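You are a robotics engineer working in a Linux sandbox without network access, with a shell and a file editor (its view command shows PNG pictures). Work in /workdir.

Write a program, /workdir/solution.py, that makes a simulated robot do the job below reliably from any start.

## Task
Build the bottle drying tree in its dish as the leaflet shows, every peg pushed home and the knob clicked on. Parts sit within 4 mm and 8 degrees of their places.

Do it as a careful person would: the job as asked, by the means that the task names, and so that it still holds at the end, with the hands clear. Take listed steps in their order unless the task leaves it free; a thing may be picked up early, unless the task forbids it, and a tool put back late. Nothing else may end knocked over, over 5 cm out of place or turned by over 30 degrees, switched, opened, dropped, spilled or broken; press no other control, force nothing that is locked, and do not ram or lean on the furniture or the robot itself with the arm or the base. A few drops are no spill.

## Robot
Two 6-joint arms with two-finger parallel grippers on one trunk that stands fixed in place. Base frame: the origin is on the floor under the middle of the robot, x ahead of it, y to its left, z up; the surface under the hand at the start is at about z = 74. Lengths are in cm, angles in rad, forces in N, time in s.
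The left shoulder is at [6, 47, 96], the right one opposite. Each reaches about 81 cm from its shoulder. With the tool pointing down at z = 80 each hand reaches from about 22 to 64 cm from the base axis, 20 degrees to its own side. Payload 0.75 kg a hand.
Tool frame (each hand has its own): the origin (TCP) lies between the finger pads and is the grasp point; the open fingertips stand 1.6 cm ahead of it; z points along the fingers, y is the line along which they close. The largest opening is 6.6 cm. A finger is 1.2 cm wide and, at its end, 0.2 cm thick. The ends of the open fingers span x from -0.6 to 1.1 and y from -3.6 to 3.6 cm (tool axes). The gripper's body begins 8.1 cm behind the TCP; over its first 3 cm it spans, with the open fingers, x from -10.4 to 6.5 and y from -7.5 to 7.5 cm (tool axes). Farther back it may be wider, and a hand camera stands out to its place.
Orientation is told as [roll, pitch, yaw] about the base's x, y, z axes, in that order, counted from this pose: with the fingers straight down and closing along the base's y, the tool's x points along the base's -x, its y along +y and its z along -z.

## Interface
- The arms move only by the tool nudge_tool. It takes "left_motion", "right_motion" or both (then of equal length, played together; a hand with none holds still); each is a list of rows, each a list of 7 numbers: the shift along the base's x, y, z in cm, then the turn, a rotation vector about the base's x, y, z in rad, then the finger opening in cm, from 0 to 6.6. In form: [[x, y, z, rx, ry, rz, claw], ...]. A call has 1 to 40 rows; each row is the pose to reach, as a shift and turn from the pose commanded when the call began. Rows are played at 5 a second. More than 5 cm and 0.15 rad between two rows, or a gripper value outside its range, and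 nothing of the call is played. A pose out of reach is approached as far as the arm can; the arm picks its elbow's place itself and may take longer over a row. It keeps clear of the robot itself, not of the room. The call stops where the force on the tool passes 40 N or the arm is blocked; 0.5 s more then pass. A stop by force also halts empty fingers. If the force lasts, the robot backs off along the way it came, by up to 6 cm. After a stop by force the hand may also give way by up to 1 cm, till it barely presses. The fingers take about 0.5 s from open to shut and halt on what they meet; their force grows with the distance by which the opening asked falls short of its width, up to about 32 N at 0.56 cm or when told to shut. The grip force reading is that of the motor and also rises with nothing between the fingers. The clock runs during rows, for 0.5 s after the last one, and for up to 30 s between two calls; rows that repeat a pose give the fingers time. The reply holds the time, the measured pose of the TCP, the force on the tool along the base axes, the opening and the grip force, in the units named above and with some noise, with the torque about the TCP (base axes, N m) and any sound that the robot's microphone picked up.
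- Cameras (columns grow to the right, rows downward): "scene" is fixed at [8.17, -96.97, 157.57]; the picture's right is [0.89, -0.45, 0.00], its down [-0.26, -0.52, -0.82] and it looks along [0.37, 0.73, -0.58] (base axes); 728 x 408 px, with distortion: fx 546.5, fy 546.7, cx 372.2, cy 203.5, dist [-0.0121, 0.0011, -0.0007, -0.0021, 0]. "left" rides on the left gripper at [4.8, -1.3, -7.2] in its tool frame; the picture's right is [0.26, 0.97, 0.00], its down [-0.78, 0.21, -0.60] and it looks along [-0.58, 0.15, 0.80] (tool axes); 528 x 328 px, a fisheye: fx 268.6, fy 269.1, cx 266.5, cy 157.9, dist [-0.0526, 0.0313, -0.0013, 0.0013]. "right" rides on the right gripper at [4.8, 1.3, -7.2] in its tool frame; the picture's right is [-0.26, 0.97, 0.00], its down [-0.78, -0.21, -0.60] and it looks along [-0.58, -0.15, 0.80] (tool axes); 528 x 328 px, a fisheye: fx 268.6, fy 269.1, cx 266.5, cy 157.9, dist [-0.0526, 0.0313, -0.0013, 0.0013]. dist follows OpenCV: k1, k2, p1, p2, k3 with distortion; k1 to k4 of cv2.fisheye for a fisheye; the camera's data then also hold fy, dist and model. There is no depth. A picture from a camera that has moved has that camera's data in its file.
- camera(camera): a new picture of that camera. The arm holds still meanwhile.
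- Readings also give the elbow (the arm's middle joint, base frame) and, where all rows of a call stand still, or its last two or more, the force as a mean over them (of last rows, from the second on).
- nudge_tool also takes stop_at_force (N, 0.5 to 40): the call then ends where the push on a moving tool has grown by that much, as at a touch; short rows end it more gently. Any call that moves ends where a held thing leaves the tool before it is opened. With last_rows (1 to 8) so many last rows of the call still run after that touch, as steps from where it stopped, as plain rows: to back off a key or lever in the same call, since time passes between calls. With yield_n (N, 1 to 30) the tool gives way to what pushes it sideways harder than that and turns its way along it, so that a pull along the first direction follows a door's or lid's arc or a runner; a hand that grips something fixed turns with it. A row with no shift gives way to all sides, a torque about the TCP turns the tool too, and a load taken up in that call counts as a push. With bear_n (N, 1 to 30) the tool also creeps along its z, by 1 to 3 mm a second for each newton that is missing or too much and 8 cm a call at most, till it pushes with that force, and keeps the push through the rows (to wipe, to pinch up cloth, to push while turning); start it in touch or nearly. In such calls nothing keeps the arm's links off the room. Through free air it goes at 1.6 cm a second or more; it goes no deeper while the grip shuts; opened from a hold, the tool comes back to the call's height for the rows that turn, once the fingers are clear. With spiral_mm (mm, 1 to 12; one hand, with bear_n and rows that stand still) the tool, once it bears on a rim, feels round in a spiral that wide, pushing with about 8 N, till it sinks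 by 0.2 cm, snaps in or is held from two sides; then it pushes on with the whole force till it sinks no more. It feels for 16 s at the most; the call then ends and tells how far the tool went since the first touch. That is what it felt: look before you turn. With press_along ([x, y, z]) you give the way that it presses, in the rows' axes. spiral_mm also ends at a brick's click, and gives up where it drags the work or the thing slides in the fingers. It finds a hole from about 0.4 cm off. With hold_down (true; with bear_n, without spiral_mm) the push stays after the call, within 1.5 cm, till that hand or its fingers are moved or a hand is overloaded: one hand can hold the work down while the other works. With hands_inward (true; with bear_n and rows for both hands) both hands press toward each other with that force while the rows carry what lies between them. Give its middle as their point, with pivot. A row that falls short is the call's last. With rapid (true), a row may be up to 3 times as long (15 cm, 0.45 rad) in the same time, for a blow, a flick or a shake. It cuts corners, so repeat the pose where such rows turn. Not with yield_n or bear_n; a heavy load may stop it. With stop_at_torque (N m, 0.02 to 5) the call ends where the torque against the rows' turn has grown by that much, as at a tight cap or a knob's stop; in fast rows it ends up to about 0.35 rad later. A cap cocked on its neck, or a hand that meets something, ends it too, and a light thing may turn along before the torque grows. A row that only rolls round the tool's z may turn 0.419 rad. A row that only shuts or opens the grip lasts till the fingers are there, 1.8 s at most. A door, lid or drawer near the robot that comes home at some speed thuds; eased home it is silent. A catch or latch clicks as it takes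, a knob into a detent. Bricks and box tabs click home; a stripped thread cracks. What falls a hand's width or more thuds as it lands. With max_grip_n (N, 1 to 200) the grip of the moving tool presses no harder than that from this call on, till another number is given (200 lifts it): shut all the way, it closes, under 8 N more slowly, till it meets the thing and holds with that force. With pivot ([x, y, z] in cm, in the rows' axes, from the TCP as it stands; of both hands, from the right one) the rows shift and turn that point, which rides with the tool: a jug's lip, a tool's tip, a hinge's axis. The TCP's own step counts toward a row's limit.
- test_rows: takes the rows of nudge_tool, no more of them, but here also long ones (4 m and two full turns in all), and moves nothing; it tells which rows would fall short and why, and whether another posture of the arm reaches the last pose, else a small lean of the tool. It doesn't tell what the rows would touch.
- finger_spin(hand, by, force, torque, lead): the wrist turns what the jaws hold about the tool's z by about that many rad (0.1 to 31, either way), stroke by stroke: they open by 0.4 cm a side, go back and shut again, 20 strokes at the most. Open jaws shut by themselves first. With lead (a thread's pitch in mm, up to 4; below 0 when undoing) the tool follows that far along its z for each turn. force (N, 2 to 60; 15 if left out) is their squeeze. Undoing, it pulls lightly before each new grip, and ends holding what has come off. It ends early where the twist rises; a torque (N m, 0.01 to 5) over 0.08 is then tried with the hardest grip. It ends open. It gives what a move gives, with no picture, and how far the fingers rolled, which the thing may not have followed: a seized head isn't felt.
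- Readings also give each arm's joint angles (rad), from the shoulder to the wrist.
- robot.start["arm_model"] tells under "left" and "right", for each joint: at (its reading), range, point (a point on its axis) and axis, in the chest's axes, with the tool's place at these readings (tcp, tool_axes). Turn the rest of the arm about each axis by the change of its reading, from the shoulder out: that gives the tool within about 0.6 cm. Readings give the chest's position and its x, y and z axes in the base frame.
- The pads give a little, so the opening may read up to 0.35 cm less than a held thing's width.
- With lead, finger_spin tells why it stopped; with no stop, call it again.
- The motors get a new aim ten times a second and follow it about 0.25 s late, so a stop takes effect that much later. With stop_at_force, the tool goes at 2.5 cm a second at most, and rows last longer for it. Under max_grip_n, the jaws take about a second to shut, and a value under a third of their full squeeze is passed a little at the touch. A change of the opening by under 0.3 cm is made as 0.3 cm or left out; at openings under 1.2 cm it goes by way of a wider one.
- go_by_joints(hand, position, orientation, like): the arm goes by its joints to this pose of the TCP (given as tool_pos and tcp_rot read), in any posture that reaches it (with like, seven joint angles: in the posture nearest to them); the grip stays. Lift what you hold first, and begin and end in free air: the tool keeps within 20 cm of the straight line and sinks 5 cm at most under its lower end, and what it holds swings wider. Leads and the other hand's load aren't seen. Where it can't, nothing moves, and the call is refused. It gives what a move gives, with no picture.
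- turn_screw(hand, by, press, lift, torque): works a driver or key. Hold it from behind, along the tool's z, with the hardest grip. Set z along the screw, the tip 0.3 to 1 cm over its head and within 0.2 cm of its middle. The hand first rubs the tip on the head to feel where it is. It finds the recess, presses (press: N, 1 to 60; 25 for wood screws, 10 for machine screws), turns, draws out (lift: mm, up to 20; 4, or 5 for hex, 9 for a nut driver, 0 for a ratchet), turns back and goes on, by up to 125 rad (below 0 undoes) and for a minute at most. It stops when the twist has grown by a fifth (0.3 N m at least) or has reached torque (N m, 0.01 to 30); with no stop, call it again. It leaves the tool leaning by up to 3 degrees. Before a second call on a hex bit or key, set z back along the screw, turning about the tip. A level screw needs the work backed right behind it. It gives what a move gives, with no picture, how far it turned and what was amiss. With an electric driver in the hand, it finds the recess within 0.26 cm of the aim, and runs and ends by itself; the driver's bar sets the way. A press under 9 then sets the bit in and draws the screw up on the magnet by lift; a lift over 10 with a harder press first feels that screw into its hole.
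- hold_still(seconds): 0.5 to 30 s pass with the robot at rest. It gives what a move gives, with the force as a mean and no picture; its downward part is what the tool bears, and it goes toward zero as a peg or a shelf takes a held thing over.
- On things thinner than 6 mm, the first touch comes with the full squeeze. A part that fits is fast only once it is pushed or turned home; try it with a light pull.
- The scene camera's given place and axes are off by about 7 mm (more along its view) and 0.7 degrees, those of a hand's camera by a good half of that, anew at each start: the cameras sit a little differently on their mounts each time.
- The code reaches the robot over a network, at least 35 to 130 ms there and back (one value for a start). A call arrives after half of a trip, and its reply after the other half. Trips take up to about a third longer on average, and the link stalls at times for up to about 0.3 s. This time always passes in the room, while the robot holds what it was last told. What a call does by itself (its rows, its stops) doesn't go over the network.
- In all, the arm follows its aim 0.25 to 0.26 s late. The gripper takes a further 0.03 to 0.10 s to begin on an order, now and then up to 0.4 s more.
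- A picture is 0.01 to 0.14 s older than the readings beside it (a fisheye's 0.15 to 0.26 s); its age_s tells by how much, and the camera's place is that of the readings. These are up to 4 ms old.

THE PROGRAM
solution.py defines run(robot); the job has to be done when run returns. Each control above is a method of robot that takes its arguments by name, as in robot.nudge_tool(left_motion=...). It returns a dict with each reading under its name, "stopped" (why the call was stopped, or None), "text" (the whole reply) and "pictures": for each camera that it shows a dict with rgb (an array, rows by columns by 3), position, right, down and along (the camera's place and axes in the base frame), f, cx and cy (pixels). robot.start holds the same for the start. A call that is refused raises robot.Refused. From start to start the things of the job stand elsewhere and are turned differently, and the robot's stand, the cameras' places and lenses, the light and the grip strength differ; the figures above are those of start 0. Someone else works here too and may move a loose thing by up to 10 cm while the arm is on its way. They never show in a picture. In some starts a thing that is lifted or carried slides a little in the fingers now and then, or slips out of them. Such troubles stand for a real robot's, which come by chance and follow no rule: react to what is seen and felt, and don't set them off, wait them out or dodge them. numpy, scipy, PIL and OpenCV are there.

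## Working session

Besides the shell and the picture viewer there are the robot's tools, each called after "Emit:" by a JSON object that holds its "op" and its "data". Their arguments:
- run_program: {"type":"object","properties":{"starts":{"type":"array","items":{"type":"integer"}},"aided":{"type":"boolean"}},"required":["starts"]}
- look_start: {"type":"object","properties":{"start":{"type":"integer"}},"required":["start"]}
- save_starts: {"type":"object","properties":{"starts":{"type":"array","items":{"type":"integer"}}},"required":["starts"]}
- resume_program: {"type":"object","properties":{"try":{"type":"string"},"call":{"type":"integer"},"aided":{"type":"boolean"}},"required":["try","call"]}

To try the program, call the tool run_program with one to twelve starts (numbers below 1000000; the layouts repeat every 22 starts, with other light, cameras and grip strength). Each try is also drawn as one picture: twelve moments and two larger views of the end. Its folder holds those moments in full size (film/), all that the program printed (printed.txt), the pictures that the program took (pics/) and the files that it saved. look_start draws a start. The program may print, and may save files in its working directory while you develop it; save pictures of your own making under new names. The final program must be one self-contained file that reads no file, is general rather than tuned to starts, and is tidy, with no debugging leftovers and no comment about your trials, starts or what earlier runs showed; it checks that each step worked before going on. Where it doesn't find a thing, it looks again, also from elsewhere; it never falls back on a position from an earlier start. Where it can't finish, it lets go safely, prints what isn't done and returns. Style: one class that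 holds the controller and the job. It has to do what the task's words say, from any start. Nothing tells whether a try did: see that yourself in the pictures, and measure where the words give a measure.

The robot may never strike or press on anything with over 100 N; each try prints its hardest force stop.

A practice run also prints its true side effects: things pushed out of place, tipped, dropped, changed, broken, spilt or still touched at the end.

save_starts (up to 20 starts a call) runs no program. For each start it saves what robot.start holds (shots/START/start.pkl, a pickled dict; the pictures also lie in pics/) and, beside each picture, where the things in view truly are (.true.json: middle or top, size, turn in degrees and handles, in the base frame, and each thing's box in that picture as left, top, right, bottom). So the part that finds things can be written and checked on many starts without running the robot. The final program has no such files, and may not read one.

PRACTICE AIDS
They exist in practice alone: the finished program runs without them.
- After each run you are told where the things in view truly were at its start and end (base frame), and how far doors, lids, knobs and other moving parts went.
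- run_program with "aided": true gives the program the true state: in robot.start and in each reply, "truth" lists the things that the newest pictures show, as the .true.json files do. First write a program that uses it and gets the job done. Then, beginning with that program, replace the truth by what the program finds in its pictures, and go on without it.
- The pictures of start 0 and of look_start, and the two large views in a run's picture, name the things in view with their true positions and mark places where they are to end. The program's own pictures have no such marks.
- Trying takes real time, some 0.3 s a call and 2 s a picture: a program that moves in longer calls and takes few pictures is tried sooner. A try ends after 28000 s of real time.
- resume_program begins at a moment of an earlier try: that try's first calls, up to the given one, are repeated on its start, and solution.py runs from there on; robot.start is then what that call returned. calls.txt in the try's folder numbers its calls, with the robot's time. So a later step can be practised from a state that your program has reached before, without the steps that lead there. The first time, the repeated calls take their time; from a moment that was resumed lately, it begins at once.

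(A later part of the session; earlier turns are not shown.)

```bash
cd /workdir && cat src/20_eyes.py
```

```text
    # ---------------------------------------------------------------- pictures

    @staticmethod
    def given_camera(picture):
        u, _, v = np.linalg.svd(np.column_stack([picture["right"], picture["down"], picture["along"]]))
        return pose(u @ v, picture["position"])

    @staticmethod
    def true_mount(arm):
        return nudged(arm.mount, arm.errors[12:18])

    def camera(self, view):
        return self.true_tool(view.arm, view.q) @ self.true_mount(view.arm)

    @staticmethod
    def pixels(view, points):
        """Where points in the camera's frame show in the fisheye picture."""
        lens, k = view.lens, view.lens["dist"]
        radius = np.hypot(points[..., 0], points[..., 1]) + 1e-9
        angle = np.arctan2(radius, points[..., 2])
        square = np.minimum(angle, 1.4) ** 2
        scale = angle * (1 + square * (k[0] + square * (k[1] + square * (k[2] + square * k[3])))) / radius
        return points[..., :2] * scale[..., None] * [lens["f"], lens["fy"]] + [lens["cx"], lens["cy"]]

    @staticmethod
    def sample(image, places):
        places = np.asarray(places, np.float32)
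        return cv2.remap(image, places, None, cv2.INTER_LINEAR, borderMode=cv2.BORDER_CONSTANT)

    def look(self, arm):
        picture = self.robot.camera(camera=arm.name)["pictures"][arm.name]
        return self.new_view(arm, picture, self.width(arm))

    def new_view(self, arm, picture, width):
        """A picture with its edge and colour maps."""
        q = self.solve(arm, self.given_camera(picture) @ inverse(arm.mount))
        if arm.seen_at is not None:
            keep = np.exp(-0.05 - abs(q - arm.seen_at) / 0.15)
            slots = np.arange(arm.slot + 6, arm.slot + 12)
            arm.errors[6:12] *= keep
            self.doubt[slots] *= keep[:, None]
            self.doubt[:, slots] *= keep
            self.doubt[slots, slots] += (1 - keep ** 2) * WOBBLE ** 2
        arm.seen_at = q
        image = cv2.GaussianBlur(picture["rgb"].astype(np.float32), (0, 0), 0.6)
        logs = np.log(image + 12)
        gx, gy = (cv2.Sobel(logs, -1, *order, scale=1 / 8) for order in ((1, 0), (0, 1)))
        xx, xy, yy = (gx * gx).sum(2), (gx * gy).sum(2), (gy * gy).sum(2)
        slant = cv2.GaussianBlur(np.dstack([xx - yy, 2 * xy]) / (xx + yy + 0.006)[..., None], (0, 0), 0.8)
        red, green, blue = np.moveaxis(logs, 2, 0)
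        colour = {"red": np.clip((red - 2 * green + blue - 0.15) / 0.25, 0, 1),
                  "teal": np.clip((green - red - 0.05) / 0.2, 0, 1), "pale": blue,
                  "shade": np.dstack([green - red, green])}
        light = cv2.GaussianBlur((picture["rgb"].astype(np.float32) / 255) ** GAMMA, (0, 0), 0.6)
        view = Record(arm=arm, q=q, lens=picture, width=width, image=image, light=light, slant=slant, colour=colour)
        view.clear = self.clear_of_fingers(view)
        return view

    @staticmethod
    def finger_lines(width):
        """Points on the three straight sides of each finger's outline, and their tangents."""
        points, tangents = [], []
        for side in (-1, 1):
            y = width / 2
            for a, b, count in (([-1.98, y + 0.485, -3.38], [-0.2, y, 1.62], 20),
                                ([-0.2, y, 1.62], [0.78, y, 1.62], 10),
                                ([0.78, y + 0.19, 1.62], [1.375, y + 1.505, -1.38], 20)):
                a, b = np.multiply(a, [1, side, 1]), np.multiply(b, [1, side, 1])
                points.append(a + np.linspace(0.1, 0.9, count)[:, None] * (b - a))
                tangents.append(np.tile(side * unit(b - a), (count, 1)))
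        return np.vstack(points), np.vstack(tangents)

    def clear_of_fingers(self, view, sides=(-1, 1)):
        clear = np.zeros(view.image.shape[:2], np.uint8)
        clear[3:-3, 3:-3] = 1
        tip = [(-0.2, 0, 1.62), (0.78, 0, 1.62), (0.78, 0.19, 1.62)]
        root = [(-1.98, 0.48, -3.4), (1.8, 0.48, -3.4), (1.65, 2.1, -2.7)]
        heel = [(-3.2, 0.8, -7), (2.2, 0.6, -7), (1.7, 3.6, -3), (-1.7, 4.2, -3.2), (2.2, 4.6, -5), (-2, 4.6, -7)]
        share = np.linspace(0, 1, 5)[:, None, None, None]
        for side in sides:
            for corners in (tip + root, root + heel):
                corners = (np.array(corners) + [0, view.width / 2, 0]) * [1, side, 1]
                points = (corners[:, None] * share + corners[None] * (1 - share)).reshape(-1, 3)
                outline = self.pixels(view, carry(inverse(self.true_mount(view.arm)), points))
                cv2.fillConvexPoly(clear, cv2.convexHull(np.round(outline).astype(np.int32)), 0)
        return cv2.erode(clear, np.ones((7, 7), np.uint8)).astype(np.float32)

    def normals(self, view, points, tangents):
        places = self.pixels(view, points)
        along = self.pixels(view, points + 0.02 * tangents) - places
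        length = np.linalg.norm(along, axis=1) + 1e-9
        return places, np.c_[-along[:, 1], along[:, 0]] / length[:, None], length / 0.02

    def nearest_edges(self, view, places, normals, reach):
        """For each place, the offset along its normal of the likeliest edge, and that edge's strength."""
        offsets = np.arange(-reach - 1, reach + 1.01, 0.5)
        lines = places[:, None] + normals[:, None] * offsets[:, None]
        along = np.c_[-normals[:, 1], normals[:, 0]][:, None]
        profile = sum(self.sample(view.light, lines + k * along) for k in (-1, 0, 1)) / 3
        profile *= 255 / GAMMA * (profile.mean(1, keepdims=True) + 0.002) ** (1 / GAMMA - 1)
        slope = np.linalg.norm(profile[:, 2:] - profile[:, :-2], axis=2)
        middle, offsets = slope[:, 1:-1], offsets[2:-2]
        merit = np.sqrt(middle) * (middle >= slope[:, 2:]) * (middle > slope[:, :-2]) * np.exp(-(offsets / reach) ** 2)
        best, rows = merit.argmax(1), np.arange(len(places))
        a, b, c = (slope[rows, best + k] for k in range(3))
        return offsets[best] + 0.25 * (a - c) / np.minimum(a - 2 * b + c, -1e-6), b * (merit.max(1) > 0)

    def align(self, view, outline, frame, spread, reaches, guess=np.zeros(6)):
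        """Fits a model's edges to the picture.

        outline(frame) gives the visible edge points and tangents in the model's own frame, frame is the
        model's expected pose in the camera's frame and spread the covariance of that. Returns the twist
        that fits, its information, and the share of points that lie on an edge.
        """
        twist, prior = np.array(guess, float), np.linalg.inv(spread)
        for reach in reaches:
            trial = nudged(frame, twist)
            points, tangents = outline(trial)
            if len(points) < 12:
                return None
            places, normals, _ = self.normals(view, carry(trial, points), tangents @ trial[:3, :3].T)
            offsets, strength = self.nearest_edges(view, places, normals, reach)
            targets = places + normals * offsets[:, None]
            for _ in range(3):
                trial = nudged(frame, twist)
                seen = carry(trial, points)
                places = self.pixels(view, seen)
                misses = ((targets - places) * normals).sum(1)
                slope = np.stack([((self.pixels(view, seen + 1e-3 * e) - places) * normals).sum(1) * 1e3
                                  for e in np.eye(3)], 1)
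                slope = np.c_[np.cross(seen - trial[:3, 3], slope), slope]
                weights = np.clip((strength - 3) / 12, 0, 1) / (1 + (3 * misses / reach) ** 2) / (0.4 * reach) ** 2
                information = slope.T @ (slope * weights[:, None])
                evidence = slope.T @ (weights * misses) + information @ twist
                twist = np.linalg.solve(information + prior, evidence)
        return Record(twist=twist, information=information, evidence=evidence, points=points, count=len(points),
                      share=np.mean((abs(misses) < 1.0) & (strength > 5)), surprise=twist @ prior @ twist)

    def absorb(self, slope, fit, noise):
        """Kalman update of the arms' errors and the parts' poses from one fit."""
        linked = self.doubt @ slope.T
        gain = linked @ np.linalg.inv(np.eye(6) + fit.information @ (slope @ linked + noise))
        change = gain @ fit.evidence
        self.doubt -= gain @ fit.information @ linked.T
        self.doubt = (self.doubt + self.doubt.T) / 2
        for arm in self.arms.values():
            arm.errors += change[arm.slot:arm.slot + 21]
        for part in self.parts:
            part.frame = nudged(part.frame, change[part.slot:part.slot + 6])

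    def find_fingers(self, view):
        """Learns from the outline of the open fingers how the camera sits on the hand; two views have to agree."""
        arm = view.arm
        points, tangents = self.finger_lines(view.width)
        frame = inverse(self.true_mount(arm))
        seen = carry(frame, points)
        _, normals, _ = self.normals(view, seen, tangents @ frame[:3, :3].T)
        axis = np.arange(-1.3, 1.31, 0.08)
        shifts = np.stack(np.meshgrid(axis, axis, axis[::2]), -1).reshape(-1, 3)
        places = self.pixels(view, seen + shifts[:, None])
        grey = np.log(view.image.sum(2) + 30)
        contrast = np.clip(self.sample(grey, places - 2.5 * normals) - self.sample(grey, places + 2.5 * normals),
                           -1.2, 1.2).sum(1)
        slope = np.zeros((6, len(self.doubt)))
        slope[:, arm.slot + 12:arm.slot + 18] = -both(frame[:3, :3]) @ lever(-self.true_mount(arm)[:3, 3])
        noise = np.diag(np.repeat([0.002, 0.03], 3) ** 2)
        fit = self.align(view, lambda _: (points, tangents), frame, slope @ self.doubt @ slope.T + noise,
                         (5, 4, 3, 2, 2), np.r_[0, 0, 0, shifts[contrast.argmax()]])
        if fit.share < 0.88:
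            return False
        arm.pads_seen.append(carry(nudged(frame, fit.twist), PAD))
        if not any(np.linalg.norm(pad - arm.pads_seen[-1]) < 0.12 for pad in arm.pads_seen[:-1]):
            return False
        self.absorb(slope, fit, noise)
        view.clear = self.clear_of_fingers(view)
        return True

    # ---------------------------------------------------------------- parts

    def detach(self, part, doubt):
        """Drops all that ties a part's pose to earlier pictures."""
        own = slice(part.slot, part.slot + 6)
        self.doubt[own] = 0
        self.doubt[:, own] = 0
        self.doubt[own, own] = doubt

    def forget(self, part, shift=3.0, yaw=1.0):
        """Knows no more of a part than that it rests near its pose, on the board or beside it."""
        lean, height = {"peg": (0.02, 0.03), "dish": (0.003, 0.03)}.get(part.kind, (0.003, 0.6))
        if tilt_of(part.frame) > 0.1:
            lean, height = 0.12, 0.6
        self.detach(part, np.diag(np.square([lean, lean, 0.001, 0, 0, height])))
        self.loosen(part, shift, yaw)

    def loosen(self, part, shift, yaw):
        """Allows for a loose part having been moved; what is built on the dish goes along with it."""
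        own, share = part.slot + np.arange(2, 5), 1 if part.keyed else 0.2 * (tilt_of(part.frame) > 0.1)
        self.doubt[own, own] += np.square([share * yaw, shift, shift])
        if part is self.dish:
            for member in self.built:
                self.attach(member, member.parent, raised(member.seat, member.proud), PLAY[member.kind])

    def attach(self, part, parent, seat, play):
        """Ties a part's pose to that of another, but for some play about and along its own axes."""
        part.frame = parent.frame @ seat
        link, axes = lever(part.frame[:3, 3] - parent.frame[:3, 3]), both(part.frame[:3, :3])
        own, theirs = slice(part.slot, part.slot + 6), slice(parent.slot, parent.slot + 6)
        self.doubt[own] = link @ self.doubt[theirs]
        self.doubt[:, own] = self.doubt[:, theirs] @ link.T
        self.doubt[own, own] += axes @ np.diag(np.square(play)) @ axes.T

    @staticmethod
    def solids(part):
        return SHAPES[part.kind][:None if part.keyed else 1] + SHAPES["holder"] * part.rack

    def outliner(self, view, part, solids=None):
        """The function that gives the visible edges of a part's solids for a pose in the camera's frame."""
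        to_camera, other = inverse(self.camera(view)), self.other(view.arm)
        blockers = [(blocker, to_camera @ self.place_of(blocker))
                    for blocker in self.those(None, "loose", "held", "built") if blocker is not part]
        balls = placed(to_camera, self.arm_balls(other, self.joints(other), self.width(other)))

        def outline(frame):
            eye = inverse(frame)[:3, 3]
            step = np.clip(np.linalg.norm(eye - UP * BOUNDS[part.kind][0]) / 100, 0.1, 0.3)
            points, tangents = map(np.vstack, zip(*(edges(solid, eye, step) for solid in solids or self.solids(part))))
            seen = carry(frame, points)
            ranges = np.linalg.norm(seen, axis=1)[:, None]
            rays = seen / ranges
            places, _, stretch = self.normals(view, seen, tangents @ frame[:3, :3].T)
            shown = (self.sample(view.clear, places[None])[0] > 0.99) & (stretch * ranges[:, 0] > 60)
            shown &= ~shadowed(seen, balls)
            for blocker, place in [(part, frame)] + blockers:
                height, radius = BOUNDS[blocker.kind]
                middle = carry(place, UP * height)
                near = np.flatnonzero(shown & (np.linalg.norm(np.cross(rays, middle), axis=1) < radius))
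                if len(near):
                    lengths = np.minimum(ranges[near], np.linalg.norm(middle) + radius) - SIGHT_STEPS
                    sight = carry(inverse(place), rays[near, None] * lengths[..., None])
                    for solid in self.solids(blocker):
                        shown[near] &= ~contains(solid, sight).any(1)
            return points[shown], tangents[shown]

        return outline

    def sweep(self, view, outline, frame, spread, turns, scope=np.inf):
        """The twist, out of these turns with shifts across the picture, that fits best, and its merit."""
        distance = np.linalg.norm(frame[:3, 3])
        across = np.linalg.svd(frame[None, :3, 3])[2][1:]
        flat = across @ spread[3:, 3:] @ across.T + np.eye(2) * (distance / 270) ** 2
        limit = min(3.2 * np.sqrt(np.linalg.eigvalsh(flat)[1]), distance / 5, scope)
        axis = np.arange(0, limit, max(distance / 200, limit / 22))
        grid = np.stack(np.meshgrid(*[np.r_[-axis[:0:-1], axis]] * 2), -1).reshape(-1, 2)
        surprise = (grid @ np.linalg.inv(flat) * grid).sum(1)
        shifts, surprise = grid[surprise < 12] @ across, surprise[surprise < 12]
        slant, best = view.slant * view.clear[..., None], (np.zeros(6), -np.inf)
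        for twist in turns:
            trial = nudged(frame, twist)
            points, tangents = outline(trial)
            if len(points) < 12:
                continue
            seen = carry(trial, points)
            places, normals, _ = self.normals(view, seen, tangents @ trial[:3, :3].T)
            middle = seen.mean(0)
            moved = places + (self.pixels(view, middle + shifts) - self.pixels(view, middle))[:, None]
            wanted = np.c_[normals[:, 0] ** 2 - normals[:, 1] ** 2, 2 * normals[:, 0] * normals[:, 1]]
            merit = (self.sample(slant, moved) * wanted).sum(2).mean(1) - 0.004 * surprise
            if merit.max() > best[1]:
                best = (twist + np.r_[0, 0, 0, shifts[merit.argmax()]], merit.max())
        return best

    def sway(self, arm, q, point):
        """The matrix that tells how a point fixed to an arm's camera turns and shifts with the arm's errors."""
        tool = self.true_tool(arm, q)
        joints, eye = self.jacobian(arm, q + arm.errors[:6], point), (tool @ self.true_mount(arm))[:3, 3]
        slope = np.zeros((6, len(self.doubt)))
        slope[:, arm.slot:arm.slot + 21] = np.hstack([joints, joints, lever(point - eye) @ both(tool[:3, :3]),
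                                                      np.eye(6)[:, 3:]])
        return slope

    def note_board(self, view):
        """Keeps the board's shade in a picture, which tells whether its camera is dark or has a warm cast."""
        places = self.pixels(view, carry(inverse(self.camera(view)), self.dish.frame[:3, 3] + BARE_BOARD))[None]
        shades = self.sample(view.colour["shade"], places)[self.sample(view.clear, places) > 0.99]
        if self.dish.state == "loose" and len(shades) > 50:
            view.arm.shades.append(np.median(shades, 0))

    def creamy(self, view, frame, points):
        """Whether a part is paler than the board between those of its edges that are above its foot."""
        core = self.pixels(view, carry(frame, points[points[:, 2] > 1.6] * [0.5, 0.5, 0.9]))
        if not len(core):
            return False
        board = np.minimum(np.median(view.arm.shades, 0), BOARD_SHADE)
        paler = self.sample(view.colour["shade"], core[None])[0] - board
        return np.clip((paler + [0.02, 0.58]) / [0.1, 0.42], 0, 1).prod(1).mean() > 0.6

    def fit_part(self, view, part, scope=np.inf):
        """Fits a part that stands, or that the other hand holds, near where it is expected.

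        None if too little of it would show. A pale part has to look so, unless it is in a hand or in its shadow.
        """
        camera, place, other = self.camera(view), self.place_of(part), self.other(view.arm)
        frame, outline = inverse(camera) @ place, self.outliner(view, part)
        if len(outline(frame)[0]) < 30:
            return None
        noise = np.diag(np.repeat([0.004, 0.001 * np.linalg.norm(frame[:3, 3])], 3) ** 2)
        ranging = (0.02 / BOUNDS[part.kind][1] + 0.015 * (part.kind == "peg")) * frame[:3, 3]
        noise[3:, 3:] += np.outer(ranging, ranging)
        slope = -self.sway(view.arm, view.q, place[:3, 3])
        if part.state == "held":
            slope += self.sway(other, self.joints(other), place[:3, 3])
            noise += np.diag(np.repeat([0.03, 0.05], 3) ** 2)
        else:
            slope[:, part.slot:part.slot + 6] = np.eye(6)
        slope = both(camera[:3, :3].T) @ slope
        if part.kind != "hub" and (part is not self.dish or self.built):
            slope[:3] -= np.outer(frame[:3, 2], frame[:3, 2] @ slope[:3])
        spread = slope @ self.doubt @ slope.T + noise
        axis = frame[:3, 2] if part.kind == "hub" else np.linalg.eigh(spread[:3, :3])[1][:, -1]
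        angles = fan(np.sqrt(axis @ spread[:3, :3] @ axis) * (part.kind == "hub" or part.state != "built"), 0.11)
        swing = np.r_[axis, np.cross(axis, -frame[:3, 2] * BOUNDS[part.kind][0])]
        guess, _ = self.sweep(view, outline, frame, spread, np.outer(angles, swing), scope)
        fit = self.align(view, outline, frame, spread, (5, 3.5, 2.5, 2, 2), guess)
        if fit:
            fit.slope, fit.noise = slope, noise
            at_hand = part.state == "loose" and (place[2, 3] > BOARD + 10 or np.linalg.norm(frame[:3, 3]) < 21)
            if COLOUR[part.kind] == "pale" and not at_hand:
                fit.share *= self.creamy(view, nudged(frame, fit.twist), fit.points)
            fit.share -= 0.1 * (len(angles) > 5 and part.state == "built")
        return fit

    def track(self, view, part):
        """Updates a part's pose, and the arm's calibration, from a picture. False if it doesn't show."""
        fit = self.fit_part(view, part)
        if not fit or fit.count < 30:
            return False
        if fit.share < (CONVINCING if part.state == "glimpsed" else 0.55) or fit.surprise > 40:
            part.misses += fit.count > 60 and fit.share < 0.45
            return False
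        self.absorb(fit.slope, fit, fit.noise)
        part.misses = 0
        return True

    def bulge(self, view, frame, height):
        """How clearly a collar stands out from a peg, in a frame as the camera sees it, near a height along it."""
        across = unit(np.cross(frame[:3, 2], frame[:3, 3])) * np.linspace(0.6, 0.95, 6)[:, None]
        axis = carry(frame, np.outer(height + np.linspace(-1.1, 1.1, 23), UP))[:, None]
        flanks = [self.pixels(view, axis + side * across) for side in (1, -1)]
        shades = [self.sample(view.colour["pale"], flank).mean(1)
                  for flank in flanks if self.sample(view.clear, flank).all()]
        if not shades:
            return np.nan
        return np.mean([shade[6:-6] - np.maximum(shade[:-12], shade[12:]) for shade in shades], 0).max()

    def sort_ends(self, view, peg):
        """Gathers on which half of a lying peg its collar shows, and turns it end for end if that is the far one."""
        fit = self.fit_part(view, peg)
        if not fit or fit.share < 0.5:
            return
        frame = nudged(inverse(self.camera(view)) @ peg.frame, fit.twist)
        near, far = (self.bulge(view, frame, height) for height in (PEG_COLLAR + 0.15, PEG_LENGTH - PEG_COLLAR - 0.15))
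        peg.collar = 0.8 * peg.collar + np.nan_to_num(near - far) * 20 / np.linalg.norm(frame[:3, 3])
        if peg.collar < -0.05:
            peg.frame, peg.collar = swing_about(raised(peg.frame, PEG_LENGTH / 2), np.pi) @ peg.frame, -peg.collar
            self.forget(peg, 0.5, 0.3)

    def track_load(self, view):
        """Fits the held part; between the pads it can only shift along them and turn about their normal."""
        load, to_camera = view.arm.load, inverse(self.true_mount(view.arm))
        slope = lever(load.taken[:3, 3] - carry(to_camera, PAD)) @ both(to_camera[:3, :3])
        if load.part.kind == "peg":
            view = Record(**{**vars(view), "clear": self.clear_of_fingers(view, [np.sign(view.arm.mount[1, 3])])})
        outline = self.outliner(view, load.part)
        for slack in (0.1, 0.35, 0.9):
            spread = slope @ np.diag(np.square([0.015, slack / 5, 0.03, slack, 0.08, slack])) @ slope.T
            guess, _ = self.sweep(view, outline, load.taken, spread, np.outer(fan(slack / 5, 0.07), slope[:, 1]))
            fit = self.align(view, outline, load.taken, spread, (6, 4, 3, 2, 2), guess)
            if fit and fit.share > 0.6 and fit.surprise < 16:
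                load.frame = nudged(load.taken, fit.twist)
                if slack > 0.1:
                    load.taken = load.frame
                return True
        return False

    def key_spin(self, view, frame, outline):
        """By how much a square, in a frame as the camera sees it, is spun about its axis; None if it doesn't show."""
        turns = np.outer(np.arange(-QUARTER / 2, QUARTER / 2, 0.03), np.r_[frame[:3, 2], 0, 0, 0])
        twist, merit = self.sweep(view, outline, frame, np.eye(6) * 0.03 ** 2, turns)
        return twist[:3] @ frame[:3, 2] if merit > 0.1 else None

    def likeliest_rest(self, view, part, place):
        """The pose near a place in which a fallen part's edges fit the picture best."""
        camera, outline = self.camera(view), self.outliner(view, part)
        for scope in (4.5, 1.5):
            frames = [shifted(rest, place) for rest in rests(part.kind)]
            fits = [self.sweep(view, outline, inverse(camera) @ frame, 9 * np.eye(6), np.zeros((1, 6)), scope)
                    for frame in frames]
            frame, (twist, _) = max(zip(frames, fits), key=lambda entry: entry[1][1])
            shift, ray = camera[:3, :3] @ twist[3:], frame[:3, 3] - camera[:3, 3]
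            shift -= (ray + shift) * shift[2] / (ray + shift)[2]
            place = place + shift
        return shifted(frame, shift)

    def spot(self, view, kind, looks):
        """Places on the board, best first, where the colours suggest a part of this kind."""
        (levels, gap), colour, camera = looks[kind], COLOUR[kind], self.camera(view)
        cell = 0.3 if colour == "pale" else 0.6
        ground = np.dstack(np.meshgrid(np.arange(19, 72, cell), np.arange(-42, 42, cell) + camera[1, 3], [BOARD]))
        away = (ground - camera[:3, 3]) * [1, 1, 0]
        away /= np.linalg.norm(away, axis=2, keepdims=True) + 1e-9
        aside = np.cross(UP, away)
        layers = np.dstack([view.colour[colour], view.clear])

        def at(height, radius, angle):
            points = ground + UP * height + radius * (np.cos(angle) * aside + np.sin(angle) * away)
            return np.moveaxis(self.sample(layers, self.pixels(view, carry(inverse(camera), points))), 2, 0)

        merit, shown, count = 0, 0, 0
        for height, radius in levels:
            for angle in np.arange(0, 6.2, np.pi if len(levels) > 3 else np.pi / 4):
                inside, inside_clear = at(height, radius, angle)
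                outside, outside_clear = at(height, levels[0][1] + gap, angle)
                weight = inside_clear * outside_clear
                merit, shown, count = merit + weight * np.clip(inside - outside, -1, 0.8), shown + weight, count + 1
        merit = (merit / np.maximum(shown, 0.7 * count)).astype(np.float32)
        size = 2 * int(2.0 / cell) + 1
        merit = cv2.GaussianBlur(merit, (0, 0), 0.8)
        peaks = (merit == cv2.dilate(merit, np.ones((size, size), np.uint8))) & (merit > 0.33)
        return ground[peaks][np.argsort(-merit[peaks])]
```

```bash
cd /workdir && cat src/30_hands.py
```

```text
    # ---------------------------------------------------------------- handling
    # A task is a record of an arm, a part, the grip and the tool's pose on it (the hold), its parent and its seat.

    def lose(self, arm):
        """Notes that the held part is gone; unless it sits on the tree, it is somewhere under the hand."""
        part, arm.load = arm.load.part, None
        part.state = "built" if part in self.built else "missing"
        if part.state == "missing":
            part.frame, part.sought, part.astray = pose(place=[*self.tool(arm)[:2, 3], BOARD]), False, True

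    def withdraw(self):
        """Brings the hands back into free air, the way they came."""
        arms = [arm for arm in self.arms.values() if arm.way_out is not None]
        for arm in arms:
            if not arm.load and arm.opening == 0:
                self.grip([arm], KIT["peg"].opening)
        goals = [(arm, arm.way_out) for arm in arms]
        for arm in arms:
            arm.way_out = None
        if goals:
            self.slide(goals)

    def keep_in_sight(self, task):
        """Makes sure that a task's part is still much where the grip on it was planned."""
        planned = task.part.frame @ task.hold
        self.failed.append(planned)
        self.expect([task.arm], [task.part])
        self.failed.pop()
        change = twist_between(planned, task.part.frame @ task.hold)
        if np.linalg.norm(change[:3]) > 0.5 or np.linalg.norm(change[3:]) > 2.5:
            raise Trouble(f"the {task.part.kind} is not quite where it was")

    def take(self, tasks):
        """Grips each task's part, going by what the hand's camera sees on the way."""
        kit, arms = KIT[tasks[0].part.kind], [task.arm for task in tasks]

        def grasps(back):
            return [(task.arm, raised(task.part.frame @ task.hold, -back)) for task in tasks]

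        for k, task in enumerate(tasks):
            task.arm.opening = task.grip.opening
            self.travel(*grasps(kit.retreat)[k])
            task.arm.way_out = self.tool(task.arm)
            self.keep_in_sight(task)
        if any(sideways(goal[:3, 3] - self.tool(arm)[:3, 3], goal[:3, 2]) > 0.6 for arm, goal in grasps(kit.retreat)):
            self.slide(grasps(kit.retreat))
        for arm, goal in grasps(kit.retreat):
            arm.way_out = goal
        self.slide(grasps(3.3))
        self.inch(grasps(2.6))
        for task in tasks:
            self.keep_in_sight(task)
        self.inch(grasps(1.9))
        self.inch(grasps(1.2))
        self.shake([(arm, goal, NO_PUSH) for arm, goal in grasps(0)])
        self.grip(arms, 0)
        if any(self.width(task.arm) > task.grip.width + 0.15 for task in tasks):
            self.shake([(arm, self.tool(arm), NO_PUSH) for arm in arms])
        for task in tasks:
            if abs(self.width(task.arm) - task.grip.width) < 0.35:
                self.note_load(task)
            else:
                self.failed.append(self.tool(task.arm))
                self.grip([task.arm], task.grip.opening)
                task.part.state = "built" if task.part in self.built else "missing"
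        if not all(arm.load for arm in arms):
            raise Trouble(f"the fingers did not get the {tasks[0].part.kind}")

    def note_load(self, task):
        """Notes where a gripped part lies in the hand; the pads have centred it between them."""
        arm, part, meant = task.arm, task.part, inverse(task.hold)
        miss = twist_between(meant, inverse(self.tool(arm)) @ part.frame)
        frame = inverse(self.true_mount(arm)) @ nudged(meant, miss * [0, 1, 0, 1, 0, 1])
        if part.state == "loose":
            arm.way_out = shifted(self.tool(arm), 3 * UP)
        if part.rack:
            holder = self.those("holder", "missing")[0]
            self.attach(holder, part, np.eye(4), np.zeros(6))
            holder.state = "loose"
        arm.load = Record(part=part, grip=task.grip, frame=frame, taken=frame)
        part.state, part.rack = "held", False

    def let_go(self, arms, state):
        for arm in arms:
            arm.way_out = raised(self.tool(arm), -KIT[arm.load.part.kind].retreat)
            opening, arm.load.part.state, arm.load = arm.load.grip.opening, state, None
        self.grip(arms, opening)
        self.withdraw()

    def put_down(self, arm, frame):
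        """Puts the held part on the board."""
        part = arm.load.part

        def goal(height):
            return shifted(frame, height * UP) @ inverse(self.in_hand(arm))

        self.travel(arm, goal(5))
        self.watch(arm)
        if not self.vacant(part.kind, frame[:3, 3], 0):
            raise Trouble("the place is taken")
        arm.way_out = goal(5)
        self.slide([(arm, goal(3.6))])
        for height in (3.0, 2.5, 2.0):
            self.inch([(arm, goal(height))])
        for height in (1.2, 0.5, -0.1):
            self.shake([(arm, goal(height), NO_PUSH)])
        if self.place_of(part)[2, 3] > frame[2, 3] + 0.7:
            raise Trouble(f"the {part.kind} does not go down")
        part.frame, part.keyed = frame, part.kind == "hub"
        self.forget(part, 0.3, 0.05)
        self.let_go([arm], "loose")

    def hand_over(self, arm, tool):
        """Offers the held part in a pose and takes it with the other hand, to which it is a loose part meanwhile."""
        self.travel(arm, tool)
        self.watch(arm)
        task, load = self.plan_takeover(arm, self.tool(arm)), arm.load
        part, pivot = load.part, self.tool(arm)[:3, 1]
        if task is None:
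            self.failed.append(tool)
            raise Trouble(f"the other hand cannot get at the {part.kind}")
        part.frame, part.state, arm.load, arm.way_out = self.place_of(part), "loose", None, self.tool(arm)
        swing = np.r_[pivot, np.cross(pivot, part.frame[:3, 3] - carry(self.tool(arm), PAD))]
        self.detach(part, np.diag(np.repeat([0.04, 0.5], 3) ** 2) + 0.15 ** 2 * np.outer(swing, swing))
        try:
            self.take([task])
        finally:
            if not task.arm.load:
                part.state, arm.load, arm.way_out = "held", load, None
        task.arm.way_out, arm.way_out = None, raised(self.tool(arm), -KIT[part.kind].retreat)
        self.grip([arm], load.grip.opening + 0.8)

    def off_seat(self, task):
        """Where a task's part is, in the axes of its seat."""
        return (inverse(task.parent.frame @ task.seat) @ self.place_of(task.part))[:3, 3]

    def over_seat(self, task, height):
        """The tool's pose that has the held part at a height over its seat, as far aside as the task is feeling."""
        return task.parent.frame @ task.seat @ pose(place=[*task.aside, height]) @ inverse(self.in_hand(task.arm))

    def sight(self, task):
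        self.expect(task.eyes, [task.parent] if task.part.kind == "peg" else self.built[::-1] + [self.dish])

    def post_lookout(self, task):
        """Has the other hand watch a task's seat from the side, if it can get there."""
        arm, kit, seated = task.arm, KIT[task.part.kind], self.over_seat(task, 0)
        busy = [self.arm_balls(arm, self.joints_for(arm, tool), kit.opening, True) + [0, 0, 0, 1.5]
                for tool in (seated, raised(seated, -kit.retreat), self.over_seat(task, kit.way + 4))]
        if self.inspect(self.other(arm), carry(task.parent.frame @ task.seat, 2 * UP), 0.0, 0.7, 12, busy):
            task.eyes = [arm, self.other(arm)]

    def line_up(self, tasks):
        """Brings parts down to their seats in small steps, looking at both on the way."""
        way = KIT[tasks[0].part.kind].way

        def goals(gap):
            return [(task.arm, self.over_seat(task, way + gap)) for task in tasks]

        arriving = [task for task in tasks if task.arm.way_out is None]
        for task in arriving:
            self.travel(task.arm, self.over_seat(task, way + 4))
            task.arm.way_out = self.over_seat(task, way + 4)
            if task.part.kind != "peg":
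                self.watch(task.arm)
                self.post_lookout(task)
            self.sight(task)
        if arriving:
            self.slide(goals(2.3))
            self.inch(goals(1.7))
        for _ in range(3):
            before = goals(1.2)
            self.inch(before)
            for task in tasks:
                self.sight(task)
            if all(np.linalg.norm(old[:3, 3] - new[:3, 3]) < 0.4 for (_, old), (_, new) in zip(before, goals(1.2))):
                break
            self.slide(goals(1.8))
        self.inch(goals(0.75))
        self.inch(goals(0.35))
        self.shake([(arm, goal, NO_PUSH) for arm, goal in goals(-0.2)])

    def depth(self, task):
        """How far a task's part has gone onto its seat; not at all if it is beside it.

        A part that has once been well in is caught: if it seems to be aside later, the tree has given way.
        """
        x, y, height = self.off_seat(task)
        depth, aside = KIT[task.part.kind].way - height, np.hypot(x, y)
        task.caught |= depth > 1.2 and aside < 0.4
        return depth * (task.caught or aside < 0.8)

    def entered(self, task):
        return self.depth(task) > np.clip(np.hypot(*self.off_seat(task)[:2]), ENTERED, FIRM)

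    def press(self, tasks, trial):
        """Pushes parts ever harder till they go no further. False if one has not entered under the trial push."""
        kind, self.clicked = tasks[0].part.kind, False
        kit, pushes, stalls = KIT[kind], list(KIT[kind].pushes), 0
        while pushes:
            before = np.array([self.depth(task) for task in tasks])
            self.shake([(task.arm, self.over_seat(task, max(kit.way - depth - 0.45, -0.7)),
                         -pushes[0] * (task.parent.frame @ task.seat)[:3, 2]) for task, depth in zip(tasks, before)])
            depths = np.array([self.depth(task) for task in tasks])
            if not all(map(self.entered, tasks)) and (pushes[0] >= min(trial, pushes[-1]) or not depths.all()):
                return False
            gain = (np.minimum(depths, kit.way) - before).max()
            stalls = (stalls + 1) * (gain < 0.1)
            if kind == "knob" and (self.clicked or depths.min() > kit.way + 0.5):
                break
            if kind == "peg" and stalls >= 3 and depths.min() > kit.way - HOME:
                break
            if gain < 0.25:
                pushes.pop(0)
        return True

    def ease(self, tasks):
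        """Ends the push on parts and looks where they are now."""
        self.relax([task.arm for task in tasks])
        self.loosen(self.dish, 0.1, 0.02)
        for task in tasks:
            for arm in task.eyes:
                self.watch(arm)

    def assemble(self, tasks):
        """Puts parts on their seats at the same time; one that sits there already is gripped and pushed again."""
        outside = [task for task in tasks if task.part.state == "held"]
        sitting = [task for task in tasks if task not in outside]
        for task in tasks:
            task.part.parent, task.part.seat = task.parent, task.seat
        self.loosen(self.dish, 0.1, 0.02)
        try:
            for aside, trial in FEELERS:
                for task in outside:
                    task.aside = aside
                if outside:
                    self.line_up(outside)
                if sitting:
                    self.take(sitting)
                sitting, pressed = [], self.press(tasks, trial)
                outside = [task for task in tasks if not self.entered(task)]
                if pressed:
                    self.ease(tasks)
                    outside = [task for task in tasks if self.depth(task) < FIRM]
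                else:
                    self.relax([task.arm for task in tasks])
                if not outside:
                    break
                self.slide([(task.arm, shifted(self.tool(task.arm), 1.7 * (task.parent.frame @ task.seat)[:3, 2]))
                            for task in outside], 0.5)
                self.loosen(self.dish, 0.1, 0.02)
            else:
                tasks[0].part.keyed = tasks[0].part.kind == "hub"
                self.loosen(self.dish, 0.3, 0.3)
                raise Trouble(f"a {tasks[0].part.kind} does not go onto its seat")
        except Trouble:
            entered = [task for task in tasks if task.arm.load and self.entered(task)]
            if entered:
                self.ease(entered)
            raise
        finally:
            self.leave([task for task in tasks if task.arm.load and self.depth(task) > FIRM])

    def leave(self, tasks):
        """Lets go of parts on their seats and checks how they sit."""
        if not tasks:
            return
        for task in tasks:
            task.part.proud = max(self.off_seat(task)[2], 0)
            task.part.pressings += 1
            self.built += [task.part] * (task.part not in self.built)
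        self.loosen(self.dish, 0.2, 0.03)
        self.let_go([task.arm for task in tasks], "built")
        self.check_seats([arm for task in tasks for arm in task.eyes], [task.part for task in tasks])

    def check_seats(self, arms, parts):
        """Measures by how much built parts stand proud of their seats; only a view from the side shows that one does.

        One that doesn't show on its seat is missing.
        """
        target, doubtful, unseen = carry(parts[0].frame, 3 * UP), list(parts), list(parts)
        nearest = self.nearest_arm(target)
        for swing, arm in [(0.0, None), *product((0.0, 0.7, -0.7), (nearest, self.other(nearest)))]:
            for part in doubtful:
                self.attach(part, part.parent, raised(part.seat, part.proud),
                            np.add(PLAY[part.kind], [0.02, 0.02, 0, 0, 0, 0.4]))
            views = [self.inspect(arm, target, swing, 0.6, 10)] if arm else [self.watch(arm) for arm in arms]
            for view, part in product(filter(None, views), list(doubtful)):
                if part in view.found and part in doubtful:
                    proud = (inverse(part.parent.frame @ part.seat) @ part.frame)[2, 3]
                    sight = unit(carry(part.frame, 3 * UP) - self.camera(view)[:3, 3])
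                    part.proud, unseen = proud * (proud > HOME), [other for other in unseen if other is not part]
                    if not part.proud or arm and sideways(sight, part.frame[:3, 2]) > 0.7:
                        doubtful.remove(part)
            if not doubtful:
                return
            self.loosen(self.dish, 0.5, 0.1)
        for part in unseen:
            self.built.remove(part)
            part.state, part.sought, part.astray = "missing", False, True
        if unseen:
            raise Trouble(f"a {unseen[0].kind} did not stay on its seat")

    def turned(self):
        """By how much the dish has been turned since the first hub went on."""
        return wrapped(heading(self.dish.frame) - heading(self.site))

    def move_tree(self, task, legs):
        """Takes the tree along the board through lists of motions, gripping the top post and lifting its hub a hair.

        A grip with a lead twists the hubs through their play as it closes.
        """
        arm, hub = task.arm, task.part
        self.take([task])
        start = shifted(swing_about(hub.frame, -heading(legs[0][0])) @ self.tool(arm), 0.15 * UP)
        try:
            for motions in legs:
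                self.through({arm.name: self.leading(arm, [motion @ start for motion in motions])})
            end = legs[-1][-1] @ start
            self.shake([(arm, shifted(end, (start[2, 3] - end[2, 3]) * UP), NO_PUSH)])
        finally:
            motion = self.tool(arm) @ inverse(start)
            shift = (motion @ hub.frame - hub.frame)[:3, 3] * [1, 1, 0]
            self.dish.frame = shifted(spun(self.dish.frame, heading(motion)), shift)
            self.loosen(self.dish, 0.5, 0.2)
            if arm.load:
                self.let_go([arm], "built")
        self.expect([arm], [hub])

    def turn_tree(self, hub, angle):
        """Turns the tree as far towards an angle as one stroke goes, and takes back what the dish has strayed.

        The hand rises once the twist binds the posts in their holes, which takes weight off the dish. Dying swings
        at the end centre each hub in its play. The lag is by how many steps the tree tends to fall short.
        """
        tiers, step, before = len(self.those("hub", "built")), KEY_PLAY * np.sign(angle), self.turned()
        stray = (self.dish.frame - self.site)[:3, 3]
        back = -stray / max(np.linalg.norm(stray), 1) * (np.linalg.norm(stray) < 4) * [1, 1, 0]
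        motions = [shifted(swing_about(self.dish.frame, k * step), back * min(k / 6, 1))
                   for k in range(round(angle / step + self.lag) + tiers + 1)]
        task = self.plan_stroke(hub, motions, tiers + 5, (0, tiers + 1))
        if task is None:
            self.barred = np.sign(angle)
            raise Trouble("the tree cannot be turned that way")
        steps = task.count - 1 - tiers
        stroke = [shifted(motions[k], UP * np.interp(k - tiers, (0, 4, 20), RISE))
                  for k in range(task.lead, task.count)]
        stops = [max(steps + (tiers - k) * (-1) ** k, task.lead) for k in range(tiers + 1)]
        swings = [[motions[round(k)] for k in np.linspace(a, b, abs(b - a) + 1)] for a, b in zip(stops, stops[1:])]
        self.move_tree(task, [stroke] + swings)
        self.lag = np.clip((self.lag + steps - wrapped(self.turned() - before) / step) / 2, 0, 4)

    def draw_near(self, hub):
        """Slides the dish a little towards the robot if the arms would have to stretch too far."""
        shift = self.plan_shift()
        self.site = shifted(self.dish.frame, shift)
        motions = [pose(place=shift * share) for share in np.linspace(0, 1, 12)]
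        task = self.plan_stroke(hub, motions, len(motions)) if shift.any() else None
        if task:
            self.move_tree(task, [motions])
```

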